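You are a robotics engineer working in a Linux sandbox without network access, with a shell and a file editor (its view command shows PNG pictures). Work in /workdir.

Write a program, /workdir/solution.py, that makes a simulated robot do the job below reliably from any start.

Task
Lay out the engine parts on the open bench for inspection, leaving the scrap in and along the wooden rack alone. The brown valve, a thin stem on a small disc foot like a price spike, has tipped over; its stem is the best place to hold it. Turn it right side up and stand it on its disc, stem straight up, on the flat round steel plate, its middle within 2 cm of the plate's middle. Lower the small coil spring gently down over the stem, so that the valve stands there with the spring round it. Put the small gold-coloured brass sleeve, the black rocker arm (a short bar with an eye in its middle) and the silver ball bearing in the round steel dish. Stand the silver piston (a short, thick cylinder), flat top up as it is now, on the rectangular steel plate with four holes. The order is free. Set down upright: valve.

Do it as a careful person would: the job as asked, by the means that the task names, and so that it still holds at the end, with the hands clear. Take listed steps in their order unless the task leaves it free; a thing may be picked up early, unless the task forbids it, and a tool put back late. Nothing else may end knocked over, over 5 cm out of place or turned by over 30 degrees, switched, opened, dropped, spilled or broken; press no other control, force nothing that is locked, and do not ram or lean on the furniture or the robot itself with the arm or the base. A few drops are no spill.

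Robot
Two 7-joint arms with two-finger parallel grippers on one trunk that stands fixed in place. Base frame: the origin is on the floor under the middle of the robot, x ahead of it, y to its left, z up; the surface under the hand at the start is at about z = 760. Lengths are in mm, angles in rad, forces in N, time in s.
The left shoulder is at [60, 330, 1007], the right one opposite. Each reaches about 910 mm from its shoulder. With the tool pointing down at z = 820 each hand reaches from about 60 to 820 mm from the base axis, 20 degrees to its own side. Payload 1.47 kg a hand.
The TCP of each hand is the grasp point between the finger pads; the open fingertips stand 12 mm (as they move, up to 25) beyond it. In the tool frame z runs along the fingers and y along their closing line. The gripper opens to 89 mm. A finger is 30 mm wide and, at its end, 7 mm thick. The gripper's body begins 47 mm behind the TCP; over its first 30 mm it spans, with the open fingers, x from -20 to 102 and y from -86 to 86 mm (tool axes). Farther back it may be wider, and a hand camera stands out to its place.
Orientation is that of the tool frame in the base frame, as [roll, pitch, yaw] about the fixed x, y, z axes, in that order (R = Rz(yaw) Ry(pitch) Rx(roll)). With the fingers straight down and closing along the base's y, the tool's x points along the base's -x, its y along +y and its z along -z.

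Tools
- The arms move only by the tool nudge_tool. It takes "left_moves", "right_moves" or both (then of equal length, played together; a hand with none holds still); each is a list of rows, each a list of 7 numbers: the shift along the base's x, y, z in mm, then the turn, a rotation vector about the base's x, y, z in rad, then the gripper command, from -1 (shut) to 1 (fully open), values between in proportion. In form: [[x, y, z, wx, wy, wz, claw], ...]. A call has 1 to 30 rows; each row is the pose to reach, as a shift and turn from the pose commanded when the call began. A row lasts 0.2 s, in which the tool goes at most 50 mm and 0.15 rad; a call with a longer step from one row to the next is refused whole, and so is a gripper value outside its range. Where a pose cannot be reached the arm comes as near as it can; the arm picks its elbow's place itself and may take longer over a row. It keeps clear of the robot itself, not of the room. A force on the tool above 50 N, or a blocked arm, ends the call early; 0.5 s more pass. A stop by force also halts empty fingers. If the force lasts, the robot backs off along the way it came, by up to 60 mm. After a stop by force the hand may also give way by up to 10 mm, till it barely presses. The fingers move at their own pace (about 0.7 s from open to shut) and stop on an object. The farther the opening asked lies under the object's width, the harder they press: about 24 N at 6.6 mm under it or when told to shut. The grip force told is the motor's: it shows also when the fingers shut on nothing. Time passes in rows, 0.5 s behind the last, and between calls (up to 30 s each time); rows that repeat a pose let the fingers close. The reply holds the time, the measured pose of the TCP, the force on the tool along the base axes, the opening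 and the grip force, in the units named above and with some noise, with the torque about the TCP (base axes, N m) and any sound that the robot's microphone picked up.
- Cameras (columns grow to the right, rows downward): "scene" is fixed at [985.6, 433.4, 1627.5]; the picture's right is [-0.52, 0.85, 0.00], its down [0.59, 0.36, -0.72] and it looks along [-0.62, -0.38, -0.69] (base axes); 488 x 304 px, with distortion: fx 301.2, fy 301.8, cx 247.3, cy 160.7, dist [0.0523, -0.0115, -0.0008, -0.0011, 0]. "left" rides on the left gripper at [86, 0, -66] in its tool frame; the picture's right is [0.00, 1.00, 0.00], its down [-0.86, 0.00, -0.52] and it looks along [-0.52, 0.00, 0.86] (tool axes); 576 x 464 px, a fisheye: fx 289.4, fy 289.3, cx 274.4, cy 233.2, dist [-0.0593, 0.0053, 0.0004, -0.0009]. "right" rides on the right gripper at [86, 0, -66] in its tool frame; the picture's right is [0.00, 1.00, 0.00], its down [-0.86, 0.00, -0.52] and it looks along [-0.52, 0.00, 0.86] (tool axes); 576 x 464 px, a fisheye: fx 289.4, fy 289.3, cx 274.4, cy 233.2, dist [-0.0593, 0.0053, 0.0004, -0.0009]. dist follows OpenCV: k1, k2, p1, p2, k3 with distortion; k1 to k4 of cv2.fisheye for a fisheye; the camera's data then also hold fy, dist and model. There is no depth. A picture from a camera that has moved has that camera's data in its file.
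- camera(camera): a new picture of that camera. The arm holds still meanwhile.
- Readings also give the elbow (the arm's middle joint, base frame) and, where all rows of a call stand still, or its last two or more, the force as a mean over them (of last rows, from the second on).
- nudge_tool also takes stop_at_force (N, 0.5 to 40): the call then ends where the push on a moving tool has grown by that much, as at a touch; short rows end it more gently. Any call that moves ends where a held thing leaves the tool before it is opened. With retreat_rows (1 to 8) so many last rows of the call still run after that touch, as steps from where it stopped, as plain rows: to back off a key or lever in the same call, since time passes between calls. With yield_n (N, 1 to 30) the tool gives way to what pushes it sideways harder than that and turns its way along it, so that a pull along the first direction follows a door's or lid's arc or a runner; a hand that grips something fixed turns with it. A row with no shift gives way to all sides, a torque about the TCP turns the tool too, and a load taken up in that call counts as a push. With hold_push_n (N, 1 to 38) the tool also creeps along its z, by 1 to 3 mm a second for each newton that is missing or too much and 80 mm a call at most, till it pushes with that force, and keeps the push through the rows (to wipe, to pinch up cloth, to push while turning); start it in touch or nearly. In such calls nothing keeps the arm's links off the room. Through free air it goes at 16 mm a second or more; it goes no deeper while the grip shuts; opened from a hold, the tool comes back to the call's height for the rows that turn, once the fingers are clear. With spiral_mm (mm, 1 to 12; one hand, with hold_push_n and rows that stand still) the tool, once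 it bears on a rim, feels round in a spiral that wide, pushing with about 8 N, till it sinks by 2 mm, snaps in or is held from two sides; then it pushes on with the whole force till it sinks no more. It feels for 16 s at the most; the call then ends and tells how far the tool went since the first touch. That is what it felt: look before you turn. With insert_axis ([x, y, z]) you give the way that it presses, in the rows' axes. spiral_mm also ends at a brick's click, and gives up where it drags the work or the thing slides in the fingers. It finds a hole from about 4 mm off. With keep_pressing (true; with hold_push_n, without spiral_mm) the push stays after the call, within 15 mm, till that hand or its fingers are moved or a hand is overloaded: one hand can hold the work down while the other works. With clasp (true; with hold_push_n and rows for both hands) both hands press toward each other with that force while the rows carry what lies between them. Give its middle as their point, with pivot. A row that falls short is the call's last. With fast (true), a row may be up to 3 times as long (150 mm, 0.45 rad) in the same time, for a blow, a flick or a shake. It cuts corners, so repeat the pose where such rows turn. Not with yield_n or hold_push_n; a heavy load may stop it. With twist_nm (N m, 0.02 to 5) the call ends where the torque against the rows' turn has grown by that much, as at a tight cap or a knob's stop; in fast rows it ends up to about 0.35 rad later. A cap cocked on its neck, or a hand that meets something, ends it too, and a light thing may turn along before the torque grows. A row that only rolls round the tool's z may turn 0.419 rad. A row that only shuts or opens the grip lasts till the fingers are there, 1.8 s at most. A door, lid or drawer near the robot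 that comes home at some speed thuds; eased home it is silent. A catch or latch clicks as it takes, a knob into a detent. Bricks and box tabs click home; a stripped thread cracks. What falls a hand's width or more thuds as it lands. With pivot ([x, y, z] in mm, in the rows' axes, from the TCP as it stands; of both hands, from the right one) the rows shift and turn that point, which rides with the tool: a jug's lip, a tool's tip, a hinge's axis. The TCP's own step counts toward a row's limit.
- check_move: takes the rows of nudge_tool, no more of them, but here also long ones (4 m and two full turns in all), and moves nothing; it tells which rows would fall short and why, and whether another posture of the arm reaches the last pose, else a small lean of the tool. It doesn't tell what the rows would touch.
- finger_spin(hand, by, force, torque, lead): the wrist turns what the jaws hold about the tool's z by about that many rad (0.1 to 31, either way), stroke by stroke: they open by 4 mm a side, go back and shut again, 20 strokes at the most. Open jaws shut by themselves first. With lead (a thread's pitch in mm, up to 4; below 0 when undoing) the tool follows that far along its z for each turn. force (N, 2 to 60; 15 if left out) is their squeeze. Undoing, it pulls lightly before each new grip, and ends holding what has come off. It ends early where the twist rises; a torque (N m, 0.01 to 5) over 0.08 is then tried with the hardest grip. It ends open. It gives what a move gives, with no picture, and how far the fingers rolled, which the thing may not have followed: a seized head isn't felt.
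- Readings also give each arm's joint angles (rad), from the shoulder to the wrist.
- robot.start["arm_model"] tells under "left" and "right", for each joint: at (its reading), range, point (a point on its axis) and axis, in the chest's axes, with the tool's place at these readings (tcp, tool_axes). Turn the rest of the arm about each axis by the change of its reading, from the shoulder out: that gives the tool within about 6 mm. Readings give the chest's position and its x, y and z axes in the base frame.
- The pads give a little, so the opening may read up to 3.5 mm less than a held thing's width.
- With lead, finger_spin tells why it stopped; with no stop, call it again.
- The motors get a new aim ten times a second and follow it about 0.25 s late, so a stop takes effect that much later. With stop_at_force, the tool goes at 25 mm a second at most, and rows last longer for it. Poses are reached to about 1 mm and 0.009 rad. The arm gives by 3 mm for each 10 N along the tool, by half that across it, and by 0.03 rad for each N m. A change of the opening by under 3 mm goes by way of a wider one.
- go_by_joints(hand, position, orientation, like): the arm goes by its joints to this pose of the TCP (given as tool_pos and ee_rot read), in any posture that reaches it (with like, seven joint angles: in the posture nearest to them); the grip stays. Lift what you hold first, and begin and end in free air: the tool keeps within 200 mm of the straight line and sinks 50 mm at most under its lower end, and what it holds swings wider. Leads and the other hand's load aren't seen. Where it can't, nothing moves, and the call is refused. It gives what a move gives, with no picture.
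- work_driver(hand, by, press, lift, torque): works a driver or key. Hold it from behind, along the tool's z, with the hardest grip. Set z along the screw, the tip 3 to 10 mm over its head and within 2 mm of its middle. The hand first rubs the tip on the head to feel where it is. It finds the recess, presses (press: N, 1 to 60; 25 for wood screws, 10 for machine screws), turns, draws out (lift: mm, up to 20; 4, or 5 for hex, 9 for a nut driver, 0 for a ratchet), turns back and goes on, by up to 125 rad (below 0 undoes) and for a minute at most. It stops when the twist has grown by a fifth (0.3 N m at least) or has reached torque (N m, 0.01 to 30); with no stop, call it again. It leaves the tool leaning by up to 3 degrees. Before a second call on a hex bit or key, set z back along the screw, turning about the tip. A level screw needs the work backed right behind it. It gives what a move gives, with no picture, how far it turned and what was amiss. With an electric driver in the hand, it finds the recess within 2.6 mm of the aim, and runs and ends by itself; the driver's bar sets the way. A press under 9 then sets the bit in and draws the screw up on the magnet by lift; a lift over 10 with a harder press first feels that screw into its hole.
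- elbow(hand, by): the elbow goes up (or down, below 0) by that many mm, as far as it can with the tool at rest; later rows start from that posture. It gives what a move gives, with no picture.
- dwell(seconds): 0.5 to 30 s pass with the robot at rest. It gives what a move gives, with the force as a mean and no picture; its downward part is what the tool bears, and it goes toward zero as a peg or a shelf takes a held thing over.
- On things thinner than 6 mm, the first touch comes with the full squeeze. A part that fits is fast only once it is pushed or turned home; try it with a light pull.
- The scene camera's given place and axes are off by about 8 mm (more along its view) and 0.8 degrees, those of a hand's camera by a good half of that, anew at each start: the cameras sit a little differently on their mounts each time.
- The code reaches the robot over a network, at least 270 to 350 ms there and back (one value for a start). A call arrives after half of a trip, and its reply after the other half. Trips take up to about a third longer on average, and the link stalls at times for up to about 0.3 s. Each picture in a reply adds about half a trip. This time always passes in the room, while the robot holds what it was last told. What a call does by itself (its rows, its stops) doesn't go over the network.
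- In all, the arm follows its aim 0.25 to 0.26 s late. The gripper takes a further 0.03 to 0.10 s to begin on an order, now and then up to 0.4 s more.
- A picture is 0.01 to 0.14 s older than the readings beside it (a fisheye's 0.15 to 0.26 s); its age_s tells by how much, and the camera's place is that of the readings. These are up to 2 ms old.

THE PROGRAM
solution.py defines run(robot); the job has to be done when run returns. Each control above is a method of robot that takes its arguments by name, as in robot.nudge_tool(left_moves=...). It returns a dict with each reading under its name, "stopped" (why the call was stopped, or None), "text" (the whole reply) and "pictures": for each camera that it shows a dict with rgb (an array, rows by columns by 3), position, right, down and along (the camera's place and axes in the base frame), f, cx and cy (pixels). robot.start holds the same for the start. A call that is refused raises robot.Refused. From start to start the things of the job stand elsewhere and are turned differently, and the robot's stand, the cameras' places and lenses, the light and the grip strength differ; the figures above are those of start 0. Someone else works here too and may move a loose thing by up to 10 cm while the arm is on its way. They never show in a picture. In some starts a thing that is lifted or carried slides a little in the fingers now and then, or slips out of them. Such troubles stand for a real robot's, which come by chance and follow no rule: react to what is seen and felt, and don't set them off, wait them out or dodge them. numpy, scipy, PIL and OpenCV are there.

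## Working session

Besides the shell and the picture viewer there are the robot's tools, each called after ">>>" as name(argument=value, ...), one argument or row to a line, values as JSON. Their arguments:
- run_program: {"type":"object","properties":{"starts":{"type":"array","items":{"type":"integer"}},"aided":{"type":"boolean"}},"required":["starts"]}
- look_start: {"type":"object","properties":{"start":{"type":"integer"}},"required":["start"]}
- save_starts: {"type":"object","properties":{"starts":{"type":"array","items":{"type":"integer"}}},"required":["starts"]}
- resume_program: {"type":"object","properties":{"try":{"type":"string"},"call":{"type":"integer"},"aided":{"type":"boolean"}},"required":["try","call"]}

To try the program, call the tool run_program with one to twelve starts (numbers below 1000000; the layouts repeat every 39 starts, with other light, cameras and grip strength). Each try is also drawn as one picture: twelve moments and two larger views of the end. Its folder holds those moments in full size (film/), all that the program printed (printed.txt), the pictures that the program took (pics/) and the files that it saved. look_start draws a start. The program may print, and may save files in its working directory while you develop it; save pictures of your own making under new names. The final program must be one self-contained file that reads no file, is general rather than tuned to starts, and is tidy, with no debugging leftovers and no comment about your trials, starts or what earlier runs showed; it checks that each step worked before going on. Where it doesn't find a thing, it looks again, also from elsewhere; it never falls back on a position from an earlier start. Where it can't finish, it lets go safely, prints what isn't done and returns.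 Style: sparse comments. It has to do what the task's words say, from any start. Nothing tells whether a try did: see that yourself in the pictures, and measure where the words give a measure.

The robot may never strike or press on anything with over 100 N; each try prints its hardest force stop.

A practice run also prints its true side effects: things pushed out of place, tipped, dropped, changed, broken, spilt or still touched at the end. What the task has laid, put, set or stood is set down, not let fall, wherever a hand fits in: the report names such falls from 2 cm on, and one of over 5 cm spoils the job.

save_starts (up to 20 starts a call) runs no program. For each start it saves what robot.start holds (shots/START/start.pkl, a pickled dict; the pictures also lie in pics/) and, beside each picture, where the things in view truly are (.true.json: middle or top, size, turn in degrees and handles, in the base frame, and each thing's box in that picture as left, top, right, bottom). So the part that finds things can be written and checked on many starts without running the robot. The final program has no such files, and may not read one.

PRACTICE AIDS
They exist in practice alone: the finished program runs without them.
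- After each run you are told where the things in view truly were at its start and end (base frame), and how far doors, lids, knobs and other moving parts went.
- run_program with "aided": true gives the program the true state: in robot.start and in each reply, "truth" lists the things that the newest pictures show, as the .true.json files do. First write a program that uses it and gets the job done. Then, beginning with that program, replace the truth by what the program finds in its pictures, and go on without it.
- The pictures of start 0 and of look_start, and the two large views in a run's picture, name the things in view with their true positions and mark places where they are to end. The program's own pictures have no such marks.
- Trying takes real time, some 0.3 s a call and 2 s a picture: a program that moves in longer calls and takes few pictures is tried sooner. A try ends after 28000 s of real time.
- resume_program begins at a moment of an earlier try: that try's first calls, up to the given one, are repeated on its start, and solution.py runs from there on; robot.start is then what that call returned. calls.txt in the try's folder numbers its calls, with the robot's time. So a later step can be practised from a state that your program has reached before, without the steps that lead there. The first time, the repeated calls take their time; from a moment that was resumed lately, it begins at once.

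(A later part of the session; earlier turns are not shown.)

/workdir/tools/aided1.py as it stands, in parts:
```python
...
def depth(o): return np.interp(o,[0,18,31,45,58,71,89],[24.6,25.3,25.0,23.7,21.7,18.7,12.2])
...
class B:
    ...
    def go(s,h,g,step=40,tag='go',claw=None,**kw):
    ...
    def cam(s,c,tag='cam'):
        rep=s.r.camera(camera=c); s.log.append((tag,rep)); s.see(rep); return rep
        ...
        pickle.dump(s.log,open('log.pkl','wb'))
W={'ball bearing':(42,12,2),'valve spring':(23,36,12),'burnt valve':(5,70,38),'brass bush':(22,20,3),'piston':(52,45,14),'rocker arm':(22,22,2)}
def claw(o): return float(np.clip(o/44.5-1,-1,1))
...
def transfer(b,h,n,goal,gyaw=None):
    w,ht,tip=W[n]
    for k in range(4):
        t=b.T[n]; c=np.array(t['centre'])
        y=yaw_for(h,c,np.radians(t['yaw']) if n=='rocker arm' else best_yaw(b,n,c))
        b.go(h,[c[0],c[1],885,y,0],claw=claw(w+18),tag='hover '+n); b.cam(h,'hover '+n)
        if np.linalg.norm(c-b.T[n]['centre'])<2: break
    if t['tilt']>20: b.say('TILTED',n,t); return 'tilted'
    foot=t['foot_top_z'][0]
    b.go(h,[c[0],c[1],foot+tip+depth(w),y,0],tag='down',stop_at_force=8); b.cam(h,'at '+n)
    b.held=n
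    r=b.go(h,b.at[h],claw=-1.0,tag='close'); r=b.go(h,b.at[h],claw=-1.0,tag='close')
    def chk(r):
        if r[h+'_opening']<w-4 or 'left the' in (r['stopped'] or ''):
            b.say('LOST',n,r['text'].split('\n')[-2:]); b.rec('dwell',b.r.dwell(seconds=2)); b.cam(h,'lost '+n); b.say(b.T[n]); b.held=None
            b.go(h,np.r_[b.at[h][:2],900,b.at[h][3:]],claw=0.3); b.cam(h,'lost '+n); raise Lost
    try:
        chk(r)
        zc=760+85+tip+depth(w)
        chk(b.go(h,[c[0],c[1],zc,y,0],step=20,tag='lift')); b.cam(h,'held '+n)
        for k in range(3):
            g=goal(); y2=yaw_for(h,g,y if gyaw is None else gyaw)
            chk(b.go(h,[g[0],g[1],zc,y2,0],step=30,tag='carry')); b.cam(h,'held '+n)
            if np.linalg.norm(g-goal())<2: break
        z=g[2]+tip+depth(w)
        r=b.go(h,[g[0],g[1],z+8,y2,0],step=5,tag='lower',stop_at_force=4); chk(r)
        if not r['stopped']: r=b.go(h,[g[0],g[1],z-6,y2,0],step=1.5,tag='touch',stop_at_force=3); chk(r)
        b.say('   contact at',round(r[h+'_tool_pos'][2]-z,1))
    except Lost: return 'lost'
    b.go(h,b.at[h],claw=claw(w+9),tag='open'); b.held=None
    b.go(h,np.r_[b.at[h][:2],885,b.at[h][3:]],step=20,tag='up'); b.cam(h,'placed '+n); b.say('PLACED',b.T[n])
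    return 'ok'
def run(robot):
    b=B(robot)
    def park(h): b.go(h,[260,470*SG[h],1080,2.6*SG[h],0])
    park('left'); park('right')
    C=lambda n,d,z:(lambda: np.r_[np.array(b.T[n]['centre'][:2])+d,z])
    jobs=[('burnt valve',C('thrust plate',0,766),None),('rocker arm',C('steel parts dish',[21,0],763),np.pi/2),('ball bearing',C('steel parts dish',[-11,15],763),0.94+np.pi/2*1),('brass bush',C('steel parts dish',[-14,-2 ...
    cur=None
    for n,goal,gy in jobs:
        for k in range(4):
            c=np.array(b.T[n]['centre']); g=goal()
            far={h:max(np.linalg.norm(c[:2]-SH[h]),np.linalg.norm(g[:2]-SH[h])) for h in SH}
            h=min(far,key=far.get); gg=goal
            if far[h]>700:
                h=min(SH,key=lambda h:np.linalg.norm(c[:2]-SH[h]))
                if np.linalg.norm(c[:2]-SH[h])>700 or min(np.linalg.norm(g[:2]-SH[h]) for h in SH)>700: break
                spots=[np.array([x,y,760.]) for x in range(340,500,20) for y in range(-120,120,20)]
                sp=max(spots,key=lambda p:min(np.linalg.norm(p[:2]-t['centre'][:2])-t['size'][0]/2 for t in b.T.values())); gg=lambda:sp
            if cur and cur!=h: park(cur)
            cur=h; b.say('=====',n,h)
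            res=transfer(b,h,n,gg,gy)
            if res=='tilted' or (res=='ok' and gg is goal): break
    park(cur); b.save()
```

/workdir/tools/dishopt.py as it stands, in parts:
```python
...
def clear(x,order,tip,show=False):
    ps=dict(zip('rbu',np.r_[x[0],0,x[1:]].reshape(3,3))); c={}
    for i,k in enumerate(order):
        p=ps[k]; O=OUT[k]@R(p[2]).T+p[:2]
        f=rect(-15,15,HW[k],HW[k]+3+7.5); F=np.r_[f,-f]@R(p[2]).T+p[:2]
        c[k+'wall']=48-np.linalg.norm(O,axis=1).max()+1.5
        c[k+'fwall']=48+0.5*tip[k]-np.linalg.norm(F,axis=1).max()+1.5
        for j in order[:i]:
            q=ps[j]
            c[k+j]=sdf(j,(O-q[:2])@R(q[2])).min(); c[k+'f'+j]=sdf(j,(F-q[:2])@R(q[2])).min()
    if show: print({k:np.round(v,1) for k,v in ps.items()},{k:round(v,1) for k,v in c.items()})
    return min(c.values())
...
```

```bash
cd /workdir && sed -i 's/HW\[k\]+3+7.5/HW[k]+7.5/; s/for order in itertools.permutations(.rbu.):/for order in ["rbu","bru","bur"]:/' tools/dishopt.py && sed -i "s/c\[k+j\]=sdf(j,(O-q\[:2\])@R(q\[2\])).min();/c[k+j]=min(sdf(j,(O-q[:2])@R(q[2])).min(),np.linalg.norm(p[:2]-q[:2])-20);/" tools/dishopt.py && time python3 tools/dishopt.py 2>&1 | sed 's/np.float64//g; s/array//g'; cat runs/006_start4/notes.txt | cut -c1-220 | head -40
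```

```text
rbu 5.06
{'r': ([24.1,  0. ,  1.6]), 'b': ([-15.6, -12.9,   0.7]), 'u': ([-6.1, 25.1,  1.3])} {'rwall': (7.5), 'rfwall': (5.2), 'bwall': (8.2), 'bfwall': (5.1), 'br': (9.9), 'bfr': (5.3), 'uwall': (13.0), 'ufwall': (5.1), 'ur': (14.4), 'ufr': (5.1), 'ub': (7.5), 'ufb': (5.3)}
bru 4.27
{'r': ([25.2,  0. ,  1.6]), 'b': ([-18.6, -10.4,   0.5]), 'u': ([-2.4, 28.7,  1.5])} {'bwall': (7.2), 'bfwall': (4.3), 'rwall': (6.9), 'rfwall': (4.3), 'rb': (13.0), 'rfb': (4.3), 'uwall': (10.0), 'ufwall': (4.3), 'ub': (10.7), 'ufb': (4.4), 'ur': (12.0), 'ufr': (4.4)}
bur 4.41
{'r': ([24.6,  0. ,  1.6]), 'b': ([-19. ,  -9.4,   0.5]), 'u': ([-4.2, 25.8,  1.2])} {'bwall': (7.3), 'bfwall': (4.4), 'uwall': (12.7), 'ufwall': (4.5), 'ub': (6.5), 'ufb': (4.5), 'rwall': (6.3), 'rfwall': (4.4), 'rb': (12.6), 'rfb': (4.6), 'ru': (11.4), 'rfu': (4.5)}
go left t 4.9 pos [ 259.4  470.5 1080. ] err [-0.6  0.5  0. ] open 89.0 0.1 F [-0.3, 0.2, -0.2]   
go right t 10.0 pos [ 259.5 -469.8 1080.3] err [-0.5  0.2  0.3] open 88.8 0.0 F [0.4, 0.3, -0.3]   
===== burnt valve right
hover burnt valve right t 13.7 pos [457.9 -68.4 884.5] err [ 0.9  1.6 -0.5] open 22.9 0.1 F [0.2, 0.0, -0.7]   
down right t 17.8 pos [457.  -68.8 823.8] err [0.  1.2 1. ] open 22.9 0.1 F [-0.1, -0.8, 0.3]   
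close right t 19.9 pos [456.9 -68.8 823.8] err [-0.1  1.2  1. ] open 6.0 26.4 F [-0.5, -1.0, -0.4] (array([ 0. ,  0.2, 28.8]), 0)  
close right t 21.2 pos [457.  -68.8 823.9] err [0.  1.2 1.1] open 6.0 26.4 F [0.4, -0.5, 0.8] (array([-0.1,  0.2, 28.9]), 0)  
lift right t 23.3 pos [457.4 -69.8 906.9] err [ 0.4  0.2 -0.9] open 6.0 27.3 F [-0.5, -0.3, 0.3] (array([-0.5,  0.1, 28.9]), 0)  
carry right t 26.0 pos [388.3  34.7 905.9] err [ 0.3  0.7 -1.9] open 6.0 26.8 F [0.1, -0.9, -1.0] (array([-0.3, -0.3, 28.9]), 0)  
lower right t 30.6 pos [388.2  34.7 836.8] err [0.2 0.7 0. ] open 6.0 26.4 F [0.6, -0.6, 0.2] (array([-0.2, -0.3, 28.8]), 0)  
touch right t 33.0 pos [387.6  34.8 829.7] err [-0.4  0.8  0. ] open 6.0 27.0 F [0.5, 0.0, 0.8] (array([-0.6, -0.3, 28.7]), 0) stopped in row 8 (right hand): the force on the tool changed by as much as was asked; the com
   contact at 0.9
open right t 34.5 pos [387.6  34.7 829.7] err [-0.4  0.7  0. ] open 14.0 0.1 F [0.6, -0.7, -0.4] (array([-0.6, -0.4, 28.7]), 0)  
up right t 36.1 pos [388.5  35.  886.5] err [0.5 1.  1.5] open 14.0 0.1 F [-1.0, -0.3, -0.4]   
PLACED {'name': 'burnt valve', 'centre': [387.0, 35.0, 801.0], 'size': [25.0, 24.0, 70.0], 'yaw': -92.0, 'tilt': 0, 'foot_top_z': [766.0, 836.0]}
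go right t 40.5 pos [ 257.4 -470.5 1077.6] err [-2.6 -0.5 -2.4] open 14.0 0.1 F [-0.3, -1.2, 0.2]   
===== rocker arm left
hover rocker arm left t 44.2 pos [411.9 425.3 884.2] err [-0.1  0.3 -0.8] open 39.9 0.0 F [0.4, -0.1, 0.4]   
  MOVED rocker arm [412.0, 425.0, 771.0] [484.0, 444.0, 771.0] 0 t 49.8 L [410.4, 425.3, 785.4] R [257.8, -470.4, 1077.6]
down left t 49.8 pos [410.4 425.3 785.4] err [-1.6  0.3 -1.8] open 39.9 0.0 F [-0.2, 0.3, -1.4]   
close left t 52.1 pos [410.4 425.4 785.5] err [-1.6  0.4 -1.7] open 0.0 21.1 F [0.8, 0.5, 0.0] (array([46.3, 60.1, 14.9]), 0)  
close left t 53.4 pos [410.4 425.4 785.5] err [-1.6  0.4 -1.7] open 0.0 21.0 F [-0.4, -0.5, -0.4] (array([46.3, 60.1, 14.9]), 0)  
LOST rocker arm ['chest position: [0.1, -0.1, 1007.0]', 'chest axes: [[1.0, 0.0, 0.0], [0.0, 1.0, 0.0], [0.0, 0.0, 1.0]]']
{'name': 'rocker arm', 'centre': [484.0, 444.0, 771.0], 'size': [60.0, 22.0, 22.0], 'yaw': 84.0, 'tilt': 0, 'foot_top_z': [760.0, 782.0]}
go left t 58.4 pos [411.8 426.8 899.7] err [-0.2  1.8 -0.3] open 57.8 0.1 F [-0.2, 0.0, -0.1]   
===== rocker arm left
hover rocker arm left t 62.3 pos [448.  434.8 891.7] err [ 0.   0.3 -0.8] open 40.1 0.0 F [0.4, -0.9, 0.1]   
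hover rocker arm left t 65.6 pos [482.9 444.2 885.4] err [-1.1  0.2  0.4] open 40.1 0.0 F [-0.3, -0.1, 0.4]   
down left t 71.1 pos [482.4 444.1 788.6] err [-1.6  0.1  1.4] open 40.1 0.0 F [0.5, -0.3, 0.1]   
close left t 73.4 pos [482.5 444.  787.5] err [-1.5  0.   0.3] open 22.0 28.1 F [0.0, -0.3, -0.9] (array([ 0.1,  0.4, 16.5]), 0)  
close left t 74.6 pos [482.5 444.  787.5] err [-1.5  0.   0.3] open 22.0 27.8 F [-0.2, -0.5, -0.5] (array([ 0.1,  0.4, 16.5]), 0)  
lift left t 76.7 pos [483.5 444.3 872.9] err [-0.5  0.3  0.7] open 22.0 27.9 F [0.1, -0.2, -0.6] (array([ 0.4,  0.4, 16.9]), 0)  
carry left t 79.8 pos [424.5 245.4 873. ] err [-1.5  1.4  0.8] open 22.0 27.7 F [0.5, 0.2, -0.6] (array([-0.6,  0.4, 17. ]), 0)  
lower left t 84.4 pos [424.4 244.9 798.6] err [-1.6  0.9  0.4] open 22.0 27.9 F [0.4, 0.1, -0.6] (array([-0.1,  0.4, 16.6]), 0)  
touch left t 86.6 pos [425.5 243.8 791.9] err [-0.5 -0.2  0. ] open 22.0 28.0 F [-0.3, -0.5, 0.9] (array([-0.2,  0.5, 16.9]), 0) stopped in row 6 (left hand): the force on the tool changed by as much as was asked; the co
   contact at 1.7
open left t 88.0 pos [425.5 243.8 791.9] err [-0.5 -0.2  0. ] open 31.1 0.1 F [0.8, 0.5, 0.1] (array([-0.2,  0.5, 16.9]), 0)  
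up left t 90.1 pos [425.5 244.8 884.8] err [-0.5  0.8 -0.2] open 31.1 0.1 F [-0.7, 0.2, 0.4]   
PLACED {'name': 'rocker arm', 'centre': [425.0, 244.0, 775.0], 'size': [60.0, 22.0, 22.0], 'yaw': 89.0, 'tilt': 0, 'foot_top_z': [764.0, 786.0]}
go left t 93.6 pos [ 260.1  470.5 1080.9] err [0.1 0.5 0.9] open 31.1 0.1 F [0.2, 0.0, -0.4]   
real	0m50.854s
user	0m50.755s
sys	0m0.128s
```

```bash
cd /workdir && python3 - <<'EOF'
s=open('tools/aided1.py').read()
s=s.replace("""    park('left'); park('right')
""","""    S={'left':[(380,130,1000,.3,.2),(330,400,990,1.2,.3),(500,440,990,2.1,.4),(540,170,990,2.4,.5),(700,360,990,3.1,.5),(740,120,990,2.9,.5)],
       'right':[(380,-360,1000,-.7,.3),(330,-100,990,-.6,.3),(480,-40,990,-1.6,.4),(540,-340,990,-2.6,.5),(660,-140,990,-2.9,.5),(380,-300,990,-3.4,.5)]}
    for k in range(6):
        for h in (('right','left') if k in (0,3,5) else ('left','right')): b.go(h,S[h][k])
        b.cam('left','survey'); b.cam('right','survey')
    park('left'); park('right')
""")
s=s.replace("""C('steel parts dish',[21,0],763),np.pi/2)""","""C('steel parts dish',[24,0],764),np.pi/2)""")
s=s.replace("""C('steel parts dish',[-11,15],763),0.94+np.pi/2*1)""","""C('steel parts dish',[-15.6,-12.9],764),0.7)""")
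s=s.replace("""C('steel parts dish',[-14,-24],763),-0.9)""","""C('steel parts dish',[-6.1,25.1],764),1.3)""")
s=s.replace("'brass bush':(22,20,3)","'brass bush':(22,20,7)")
s=s.replace("for t in b.T.values())); gg","for t in b.T.values() if 'size' in t)); gg")
s=s.replace("b.go(h,[c[0],c[1],885,y,0],claw=claw(w+18),tag='hover '+n)","b.go(h,[c[0]+30*np.cos(y),c[1]+30*np.sin(y),875,y,0],claw=claw(w+18),tag='hover '+n)")
s=s.replace("""    b.go(h,[c[0],c[1],foot+tip+depth(w),y,0],tag='down'""","""    b.go(h,[c[0],c[1],865,y,0],tag='over')
    b.go(h,[c[0],c[1],foot+tip+depth(w),y,0],tag='down'""")
s=s.replace("""            chk(b.go(h,[g[0],g[1],zc,y2,0],step=30,tag='carry')); b.cam(h,'held '+n)""","""            chk(b.go(h,[g[0]+40*np.cos(y2),g[1]+40*np.sin(y2),zc,y2,0],step=30,tag='carry')); b.cam(h,'goal '+n)
            chk(b.go(h,[g[0],g[1],zc,y2,0],step=30,tag='carry'))""")
s=s.replace("""        if not r['stopped']: r=b.go""","""        b.cam(h,'near '+n)
        if not r['stopped']: r=b.go""")
s=s.replace("claw=claw(w+9)","claw=claw(w+6)")
s=s.replace("""    b.held=n
""","""    if np.linalg.norm(c-b.T[n]['centre'])>3:
        b.go(h,np.r_[b.at[h][:2],885,b.at[h][3:]],step=20,tag='up'); b.cam(h,'gone '+n); return 'moved'
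    b.held=n
""")
open('tools/aided2.py','w').write(s); open('solution.py','w').write(s)
EOF
```

```text
(no output)
```

>>> run_program(
  starts=[39,40,46,50,53,54,56,57,59,60,61,63],
  aided=true,
)

```text
start 39: the program ran to its end; ended at 237 s after 137 calls; force stops 0; side effects: none; picture: runs/007_start39/film.png
truly, at the start (base frame, mm): burnt valve middle [407.0, -20.0, 795.0], turned -90.0 degrees; thrust plate middle [318.0, 129.0, 763.0], turned 82.0 degrees; valve spring middle [437.0, -3.0, 778.0], turned -43.0 degrees; brass bush middle [395.0, 105.0, 770.0], turned 103.0 degrees; steel parts dish middle [388.0, 292.0, 773.0], turned 72.0 degrees; rocker arm middle [300.0, 411.0, 771.0], turned -44.0 degrees; piston middle [591.0, 147.0, 782.0], turned -111.0 degrees; sump plate middle [683.0, 184.0, 764.0], turned 93.0 degrees; ball bearing middle [498.0, -341.0, 766.0], turned 83.0 degrees
truly, at the end (base frame, mm): burnt valve middle [315.0, 128.0, 801.0], turned -90.0 degrees; thrust plate middle [318.0, 129.0, 763.0], turned 82.0 degrees; valve spring middle [310.0, 127.0, 787.0], turned -37.0 degrees; brass bush middle [379.0, 313.0, 774.0], turned 17.0 degrees; steel parts dish middle [388.0, 292.0, 773.0], turned 72.0 degrees; rocker arm middle [412.0, 288.0, 775.0], turned -89.0 degrees; piston middle [680.0, 183.0, 790.0], turned -111.0 degrees; sump plate middle [683.0, 184.0, 764.0], turned 93.0 degrees; ball bearing middle [374.0, 281.0, 770.0], turned 122.0 degrees
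truly, parts that move: degreaser spray bottle trigger turns from 0 (shut) to 20 (open) degrees: -0 at the start, -0 to -0 on the way, -0 at the end; carton flap turns from 0 (shut) to 150 (open) degrees: -0 at the start, -0 to -0 on the way, -0 at the end

start 40: the program ran to its end; ended at 244 s after 139 calls; force stops 0; side effects: none; picture: runs/007_start40/film.png
truly, at the start (base frame, mm): burnt valve middle [407.0, -120.0, 795.0], turned -90.0 degrees; thrust plate middle [350.0, 109.0, 763.0], turned 1.0 degrees; valve spring middle [400.0, -178.0, 778.0], turned 9.0 degrees; brass bush middle [320.0, -122.0, 770.0], turned 162.0 degrees; steel parts dish middle [519.0, 81.0, 773.0], turned -178.0 degrees; rocker arm middle [455.0, 220.0, 771.0], turned -127.0 degrees; piston middle [440.0, -55.0, 782.0], turned -26.0 degrees; sump plate middle [684.0, 132.0, 764.0], turned -110.0 degrees; ball bearing middle [540.0, -410.0, 766.0], turned -5.0 degrees
truly, at the end (base frame, mm): burnt valve middle [350.0, 108.0, 801.0], turned -91.0 degrees; thrust plate middle [350.0, 109.0, 763.0], turned 1.0 degrees; valve spring middle [349.0, 110.0, 787.0], turned 10.0 degrees; brass bush middle [514.0, 105.0, 774.0], turned 87.0 degrees; steel parts dish middle [519.0, 81.0, 773.0], turned -178.0 degrees; rocker arm middle [544.0, 80.0, 775.0], turned -90.0 degrees; piston middle [685.0, 132.0, 790.0], turned -26.0 degrees; sump plate middle [684.0, 132.0, 764.0], turned -110.0 degrees; ball bearing middle [504.0, 70.0, 770.0], turned 35.0 degrees; alternator pulley middle [247.0, 816.0, 878.0], turned to -0.0 degrees (shut 0.0, open 360.0); alternator middle [258.0, 820.0, 812.0], turned -68.0 degrees
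truly, parts that move: alternator pulley turns from 0 (shut) to 360 (open) degrees: -0 at the start, -0 to -0 on the way, -0 at the end; carton flap turns from 0 (shut) to 150 (open) degrees: -0 at the start, -0 to -0 on the way, -0 at the end

start 46: the program ran to its end; ended at 284 s after 161 calls; force stops 0; side effects: piston tipped; picture: runs/007_start46/film.png
truly, at the start (base frame, mm): burnt valve middle [407.0, -70.0, 795.0], turned -90.0 degrees; thrust plate middle [471.0, 49.0, 763.0], turned -84.0 degrees; valve spring middle [576.0, -392.0, 778.0], turned 155.0 degrees; brass bush middle [464.0, -228.0, 770.0], turned 27.0 degrees; steel parts dish middle [467.0, 254.0, 773.0], turned -108.0 degrees; rocker arm middle [339.0, 172.0, 771.0], turned 170.0 degrees; piston middle [471.0, -77.0, 782.0], turned -78.0 degrees; sump plate middle [677.0, 145.0, 764.0], turned -133.0 degrees; ball bearing middle [520.0, -388.0, 766.0], turned -69.0 degrees
truly, at the end (base frame, mm): burnt valve middle [471.0, 50.0, 801.0], turned -67.0 degrees; thrust plate middle [471.0, 49.0, 763.0], turned -84.0 degrees; valve spring middle [576.0, -392.0, 778.0], turned 155.0 degrees; brass bush middle [460.0, 278.0, 774.0], turned 90.0 degrees; steel parts dish middle [467.0, 254.0, 773.0], turned -108.0 degrees; rocker arm middle [491.0, 254.0, 775.0], turned 89.0 degrees; piston middle [527.0, 67.0, 786.0], turned 59.0 degrees; sump plate middle [677.0, 145.0, 764.0], turned -133.0 degrees; ball bearing middle [438.0, 114.0, 766.0], turned -33.0 degrees; alternator pulley middle [247.0, 866.0, 878.0], turned to -0.0 degrees (shut 0.0, open 360.0)
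truly, parts that move: degreaser spray bottle trigger turns from 0 (shut) to 20 (open) degrees: -0 at the start, -0 to -0 on the way, -0 at the end; carton flap turns from 0 (shut) to 150 (open) degrees: -0 at the start, -0 to -0 on the way, -0 at the end; alternator pulley turns from 0 (shut) to 360 (open) degrees: -0 at the start, -0 to -0 on the way, -0 at the end

start 50: the program ran to its end; ended at 299 s after 171 calls; force stops 0; side effects: none; picture: runs/007_start50/film.png
truly, at the start (base frame, mm): burnt valve middle [407.0, -120.0, 795.0], turned -90.0 degrees; thrust plate middle [317.0, 49.0, 763.0], turned 136.0 degrees; valve spring middle [613.0, -368.0, 778.0], turned -103.0 degrees; brass bush middle [372.0, -331.0, 770.0], turned 94.0 degrees; steel parts dish middle [348.0, 305.0, 773.0], turned -33.0 degrees; rocker arm middle [575.0, 119.0, 771.0], turned 145.0 degrees; piston middle [532.0, -16.0, 782.0], turned -177.0 degrees; sump plate middle [459.0, 94.0, 764.0], turned 21.0 degrees; ball bearing middle [385.0, -222.0, 766.0], turned -40.0 degrees
truly, at the end (base frame, mm): burnt valve middle [317.0, 50.0, 801.0], turned -101.0 degrees; thrust plate middle [317.0, 49.0, 763.0], turned 136.0 degrees; valve spring middle [318.0, 48.0, 787.0], turned -113.0 degrees; brass bush middle [345.0, 334.0, 774.0], turned 63.0 degrees; steel parts dish middle [349.0, 305.0, 773.0], turned -33.0 degrees; rocker arm middle [374.0, 308.0, 775.0], turned 90.0 degrees; piston middle [458.0, 94.0, 790.0], turned -177.0 degrees; sump plate middle [459.0, 94.0, 764.0], turned 21.0 degrees; ball bearing middle [336.0, 295.0, 770.0], turned 105.0 degrees; dark oily rag middle [586.0, 447.0, 770.0]
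truly, parts that move: carton flap turns from 0 (shut) to 150 (open) degrees: -0 at the start, -0 to -0 on the way, -0 at the end

start 53: the program ran to its end; ended at 271 s after 158 calls; force stops 0; side effects: none; picture: runs/007_start53/film.png
truly, at the start (base frame, mm): burnt valve middle [407.0, -20.0, 795.0], turned -90.0 degrees; thrust plate middle [330.0, 95.0, 763.0], turned -179.0 degrees; valve spring middle [436.0, -265.0, 778.0], turned -53.0 degrees; brass bush middle [459.0, -16.0, 770.0], turned 115.0 degrees; steel parts dish middle [305.0, 381.0, 773.0], turned -2.0 degrees; rocker arm middle [456.0, 117.0, 771.0], turned 30.0 degrees; piston middle [603.0, 292.0, 782.0], turned -66.0 degrees; sump plate middle [590.0, 133.0, 764.0], turned 92.0 degrees; ball bearing middle [456.0, -156.0, 766.0], turned -18.0 degrees
truly, at the end (base frame, mm): burnt valve middle [333.0, 96.0, 801.0], turned -91.0 degrees; thrust plate middle [330.0, 95.0, 763.0], turned -179.0 degrees; valve spring middle [330.0, 97.0, 787.0], turned -54.0 degrees; brass bush middle [402.0, 173.0, 770.0], turned -138.0 degrees; steel parts dish middle [308.0, 381.0, 773.0], turned -2.0 degrees; rocker arm middle [331.0, 382.0, 775.0], turned -90.0 degrees; piston middle [588.0, 131.0, 790.0], turned -66.0 degrees; sump plate middle [590.0, 133.0, 764.0], turned 92.0 degrees; ball bearing middle [292.0, 369.0, 770.0], turned 128.0 degrees
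truly, parts that move: degreaser spray bottle trigger turns from 0 (shut) to 20 (open) degrees: -0 at the start, -0 to -0 on the way, -0 at the end; carton flap turns from 0 (shut) to 150 (open) degrees: -0 at the start, -0 to -0 on the way, -0 at the end

start 54: the program ran to its end; ended at 260 s after 146 calls; force stops 0; side effects: none; picture: runs/007_start54/film.png
truly, at the start (base frame, mm): burnt valve middle [407.0, -120.0, 795.0], turned -90.0 degrees; thrust plate middle [319.0, -137.0, 763.0], turned 176.0 degrees; valve spring middle [562.0, -47.0, 778.0], turned 160.0 degrees; brass bush middle [350.0, -248.0, 770.0], turned 86.0 degrees; steel parts dish middle [353.0, 18.0, 773.0], turned -157.0 degrees; rocker arm middle [391.0, 336.0, 771.0], turned 55.0 degrees; piston middle [648.0, 200.0, 782.0], turned -66.0 degrees; sump plate middle [603.0, 89.0, 764.0], turned -108.0 degrees; ball bearing middle [341.0, -380.0, 766.0], turned 2.0 degrees
truly, at the end (base frame, mm): burnt valve middle [319.0, -138.0, 801.0], turned -89.0 degrees; thrust plate middle [319.0, -137.0, 763.0], turned 176.0 degrees; valve spring middle [321.0, -139.0, 787.0], turned 159.0 degrees; brass bush middle [347.0, 42.0, 774.0], turned 63.0 degrees; steel parts dish middle [353.0, 18.0, 773.0], turned -157.0 degrees; rocker arm middle [378.0, 22.0, 775.0], turned -91.0 degrees; piston middle [603.0, 90.0, 790.0], turned -66.0 degrees; sump plate middle [603.0, 89.0, 764.0], turned -108.0 degrees; ball bearing middle [338.0, 5.0, 770.0], turned -72.0 degrees; alternator pulley middle [247.0, 816.0, 878.0], turned to -0.0 degrees (shut 0.0, open 360.0); alternator middle [258.0, 820.0, 812.0], turned -68.0 degrees; dark oily rag middle [586.0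, 447.0, 770.0]
truly, parts that move: alternator pulley turns from 0 (shut) to 360 (open) degrees: -0 at the start, -0 to -0 on the way, -0 at the end; carton flap turns from 0 (shut) to 150 (open) degrees: -0 at the start, -0 to -0 on the way, -0 at the end

start 56: the program ran to its end; ended at 241 s after 138 calls; force stops 0; side effects: none; picture: runs/007_start56/film.png
truly, at the start (base frame, mm): burnt valve middle [407.0, -70.0, 795.0], turned -90.0 degrees; thrust plate middle [312.0, -20.0, 763.0], turned -92.0 degrees; valve spring middle [443.0, -175.0, 778.0], turned 31.0 degrees; brass bush middle [393.0, -28.0, 770.0], turned 69.0 degrees; steel parts dish middle [513.0, 225.0, 773.0], turned -131.0 degrees; rocker arm middle [431.0, 360.0, 771.0], turned 50.0 degrees; piston middle [448.0, 65.0, 782.0], turned -29.0 degrees; sump plate middle [692.0, 151.0, 764.0], turned -83.0 degrees; ball bearing middle [401.0, -275.0, 766.0], turned 100.0 degrees
truly, at the end (base frame, mm): burnt valve middle [313.0, -22.0, 801.0], turned -88.0 degrees; thrust plate middle [312.0, -20.0, 763.0], turned -92.0 degrees; valve spring middle [313.0, -23.0, 787.0], turned 30.0 degrees; brass bush middle [503.0, 252.0, 774.0], turned -47.0 degrees; steel parts dish middle [512.0, 226.0, 773.0], turned -129.0 degrees; rocker arm middle [533.0, 227.0, 775.0], turned -90.0 degrees; piston middle [690.0, 152.0, 790.0], turned -28.0 degrees; sump plate middle [692.0, 151.0, 764.0], turned -83.0 degrees; ball bearing middle [494.0, 213.0, 770.0], turned -103.0 degrees
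truly, parts that move: degreaser spray bottle trigger turns from 0 (shut) to 20 (open) degrees: -0 at the start, -0 to -0 on the way, -0 at the end; carton flap turns from 0 (shut) to 150 (open) degrees: -0 at the start, -0 to -0 on the way, -0 at the end

start 57: the program ran to its end; ended at 224 s after 131 calls; force stops 0; side effects: none; picture: runs/007_start57/film.png
truly, at the start (base frame, mm): burnt valve middle [407.0, -20.0, 795.0], turned -90.0 degrees; thrust plate middle [376.0, 65.0, 763.0], turned -106.0 degrees; valve spring middle [509.0, 49.0, 778.0], turned -77.0 degrees; brass bush middle [363.0, -112.0, 770.0], turned -130.0 degrees; steel parts dish middle [452.0, 257.0, 773.0], turned 125.0 degrees; rocker arm middle [282.0, 320.0, 771.0], turned -87.0 degrees; piston middle [703.0, 260.0, 782.0], turned 118.0 degrees; sump plate middle [602.0, 270.0, 764.0], turned 97.0 degrees; ball bearing middle [366.0, -39.0, 766.0], turned 152.0 degrees
truly, at the end (base frame, mm): burnt valve middle [375.0, 64.0, 801.0], turned -94.0 degrees; thrust plate middle [376.0, 65.0, 763.0], turned -106.0 degrees; valve spring middle [375.0, 64.0, 787.0], turned -75.0 degrees; brass bush middle [365.0, -60.0, 771.0], turned 179.0 degrees; steel parts dish middle [452.0, 257.0, 773.0], turned 125.0 degrees; rocker arm middle [476.0, 256.0, 775.0], turned -90.0 degrees; piston middle [601.0, 270.0, 790.0], turned 118.0 degrees; sump plate middle [602.0, 270.0, 764.0], turned 97.0 degrees; ball bearing middle [435.0, 243.0, 770.0], turned -74.0 degrees
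truly, parts that move: degreaser spray bottle trigger turns from 0 (shut) to 20 (open) degrees: -0 at the start, -0 to -0 on the way, -0 at the end; carton flap turns from 0 (shut) to 150 (open) degrees: -0 at the start, -0 to -0 on the way, -0 at the end

start 59: the program ran to its end; ended at 289 s after 170 calls; force stops 0; side effects: none; picture: runs/007_start59/film.png
truly, at the start (base frame, mm): burnt valve middle [407.0, -70.0, 795.0], turned -90.0 degrees; thrust plate middle [458.0, 60.0, 763.0], turned 69.0 degrees; valve spring middle [415.0, -277.0, 778.0], turned -134.0 degrees; brass bush middle [279.0, 79.0, 770.0], turned -1.0 degrees; steel parts dish middle [398.0, 274.0, 773.0], turned 39.0 degrees; rocker arm middle [280.0, 286.0, 771.0], turned 98.0 degrees; piston middle [574.0, 28.0, 782.0], turned 6.0 degrees; sump plate middle [656.0, 173.0, 764.0], turned 162.0 degrees; ball bearing middle [310.0, -204.0, 766.0], turned 118.0 degrees
truly, at the end (base frame, mm): burnt valve middle [459.0, 60.0, 801.0], turned -90.0 degrees; thrust plate middle [458.0, 60.0, 763.0], turned 69.0 degrees; valve spring middle [460.0, 59.0, 787.0], turned -126.0 degrees; brass bush middle [389.0, 295.0, 774.0], turned -98.0 degrees; steel parts dish middle [399.0, 274.0, 773.0], turned 38.0 degrees; rocker arm middle [423.0, 275.0, 775.0], turned 82.0 degrees; piston middle [656.0, 173.0, 790.0], turned 6.0 degrees; sump plate middle [656.0, 173.0, 764.0], turned 162.0 degrees; ball bearing middle [381.0, 262.0, 770.0], turned -43.0 degrees; alternator pulley middle [247.0, 866.0, 878.0], turned to -0.0 degrees (shut 0.0, open 360.0)
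truly, parts that move: degreaser spray bottle trigger turns from 0 (shut) to 20 (open) degrees: -0 at the start, -0 to -0 on the way, -0 at the end; carton flap turns from 0 (shut) to 150 (open) degrees: -0 at the start, -0 to -0 on the way, -0 at the end; alternator pulley turns from 0 (shut) to 360 (open) degrees: -0 at the start, -0 to -0 on the way, -0 at the end; top drawer slides from 0 (shut) to 340 (open) mm: 0 at the start, 0 to 0 on the way, 0 at the end

start 60: the program ran to its end; ended at 240 s after 139 calls; force stops 0; side effects: none; picture: runs/007_start60/film.png
truly, at the start (base frame, mm): burnt valve middle [407.0, -120.0, 795.0], turned -90.0 degrees; thrust plate middle [328.0, -7.0, 763.0], turned 82.0 degrees; valve spring middle [417.0, -164.0, 778.0], turned 22.0 degrees; brass bush middle [528.0, 60.0, 770.0], turned 155.0 degrees; steel parts dish middle [476.0, 229.0, 773.0], turned 166.0 degrees; rocker arm middle [341.0, 382.0, 771.0], turned -23.0 degrees; piston middle [444.0, -6.0, 782.0], turned 41.0 degrees; sump plate middle [615.0, 80.0, 764.0], turned 176.0 degrees; ball bearing middle [530.0, -286.0, 766.0], turned -87.0 degrees
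truly, at the end (base frame, mm): burnt valve middle [328.0, -7.0, 801.0], turned -73.0 degrees; thrust plate middle [328.0, -7.0, 763.0], turned 82.0 degrees; valve spring middle [329.0, -7.0, 787.0], turned 22.0 degrees; brass bush middle [471.0, 256.0, 774.0], turned -170.0 degrees; steel parts dish middle [478.0, 229.0, 773.0], turned 165.0 degrees; rocker arm middle [502.0, 230.0, 775.0], turned -90.0 degrees; piston middle [616.0, 82.0, 790.0], turned 41.0 degrees; sump plate middle [615.0, 80.0, 764.0], turned 176.0 degrees; ball bearing middle [462.0, 217.0, 770.0], turned -47.0 degrees; alternator pulley middle [247.0, 816.0, 878.0], turned to -0.0 degrees (shut 0.0, open 360.0); alternator middle [258.0, 820.0, 812.0], turned -68.0 degrees
truly, parts that move: alternator pulley turns from 0 (shut) to 360 (open) degrees: -0 at the start, -0 to -0 on the way, -0 at the end; carton flap turns from 0 (shut) to 150 (open) degrees: -0 at the start, -0 to -0 on the way, -0 at the end

start 61: the program ran to its end; ended at 252 s after 139 calls; force stops 0; side effects: none; picture: runs/007_start61/film.png
truly, at the start (base frame, mm): burnt valve middle [407.0, -20.0, 795.0], turned -90.0 degrees; thrust plate middle [293.0, 50.0, 763.0], turned -35.0 degrees; valve spring middle [414.0, -61.0, 778.0], turned -164.0 degrees; brass bush middle [275.0, -195.0, 770.0], turned 112.0 degrees; steel parts dish middle [505.0, 129.0, 773.0], turned 121.0 degrees; rocker arm middle [328.0, 370.0, 771.0], turned -180.0 degrees; piston middle [662.0, 277.0, 782.0], turned 160.0 degrees; sump plate middle [667.0, 158.0, 764.0], turned 3.0 degrees; ball bearing middle [480.0, -280.0, 766.0], turned -30.0 degrees
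truly, at the end (base frame, mm): burnt valve middle [293.0, 53.0, 801.0], turned -80.0 degrees; thrust plate middle [293.0, 50.0, 763.0], turned -35.0 degrees; valve spring middle [293.0, 54.0, 787.0], turned -156.0 degrees; brass bush middle [498.0, 155.0, 774.0], turned -174.0 degrees; steel parts dish middle [505.0, 129.0, 773.0], turned 121.0 degrees; rocker arm middle [529.0, 129.0, 775.0], turned 84.0 degrees; piston middle [667.0, 161.0, 790.0], turned 160.0 degrees; sump plate middle [667.0, 158.0, 764.0], turned 3.0 degrees; ball bearing middle [490.0, 117.0, 770.0], turned 10.0 degrees
truly, parts that move: degreaser spray bottle trigger turns from 0 (shut) to 20 (open) degrees: -0 at the start, -0 to -0 on the way, -0 at the end; carton flap turns from 0 (shut) to 150 (open) degrees: -0 at the start, -0 to -0 on the way, -0 at the end; top drawer slides from 0 (shut) to 340 (open) mm: 0 at the start, 0 to 0 on the way, 0 at the end

start 63: the program ran to its end; ended at 267 s after 164 calls; force stops 0; side effects: none; picture: runs/007_start63/film.png
truly, at the start (base frame, mm): burnt valve middle [457.0, -120.0, 795.0], turned -90.0 degrees; thrust plate middle [339.0, -109.0, 763.0], turned -167.0 degrees; valve spring middle [603.0, -409.0, 778.0], turned -26.0 degrees; brass bush middle [450.0, -213.0, 770.0], turned -58.0 degrees; steel parts dish middle [476.0, 178.0, 773.0], turned -91.0 degrees; rocker arm middle [569.0, 321.0, 771.0], turned 58.0 degrees; piston middle [521.0, 25.0, 782.0], turned 65.0 degrees; sump plate middle [615.0, 171.0, 764.0], turned -1.0 degrees; ball bearing middle [541.0, -376.0, 766.0], turned 116.0 degrees
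truly, at the end (base frame, mm): burnt valve middle [339.0, -108.0, 801.0], turned -96.0 degrees; thrust plate middle [339.0, -109.0, 763.0], turned -167.0 degrees; valve spring middle [603.0, -409.0, 778.0], turned -26.0 degrees; brass bush middle [469.0, 203.0, 774.0], turned -163.0 degrees; steel parts dish middle [476.0, 178.0, 773.0], turned -91.0 degrees; rocker arm middle [500.0, 179.0, 775.0], turned 89.0 degrees; piston middle [615.0, 171.0, 790.0], turned 65.0 degrees; sump plate middle [615.0, 171.0, 764.0], turned -1.0 degrees; ball bearing middle [441.0, 117.0, 781.0], turned 161.0 degrees; alternator pulley middle [297.0, 816.0, 878.0], turned to -0.0 degrees (shut 0.0, open 360.0); alternator middle [308.0, 820.0, 812.0], turned -68.0 degrees
truly, parts that move: alternator pulley turns from 0 (shut) to 360 (open) degrees: -0 at the start, -0 to -0 on the way, -0 at the end; carton flap turns from 0 (shut) to 150 (open) degrees: -0 at the start, -0 to -0 on the way, -0 at the end; degreaser spray bottle trigger turns from 0 (shut) to 20 (open) degrees: -0 at the start, -0 to -0 on the way, -0 at the end
```

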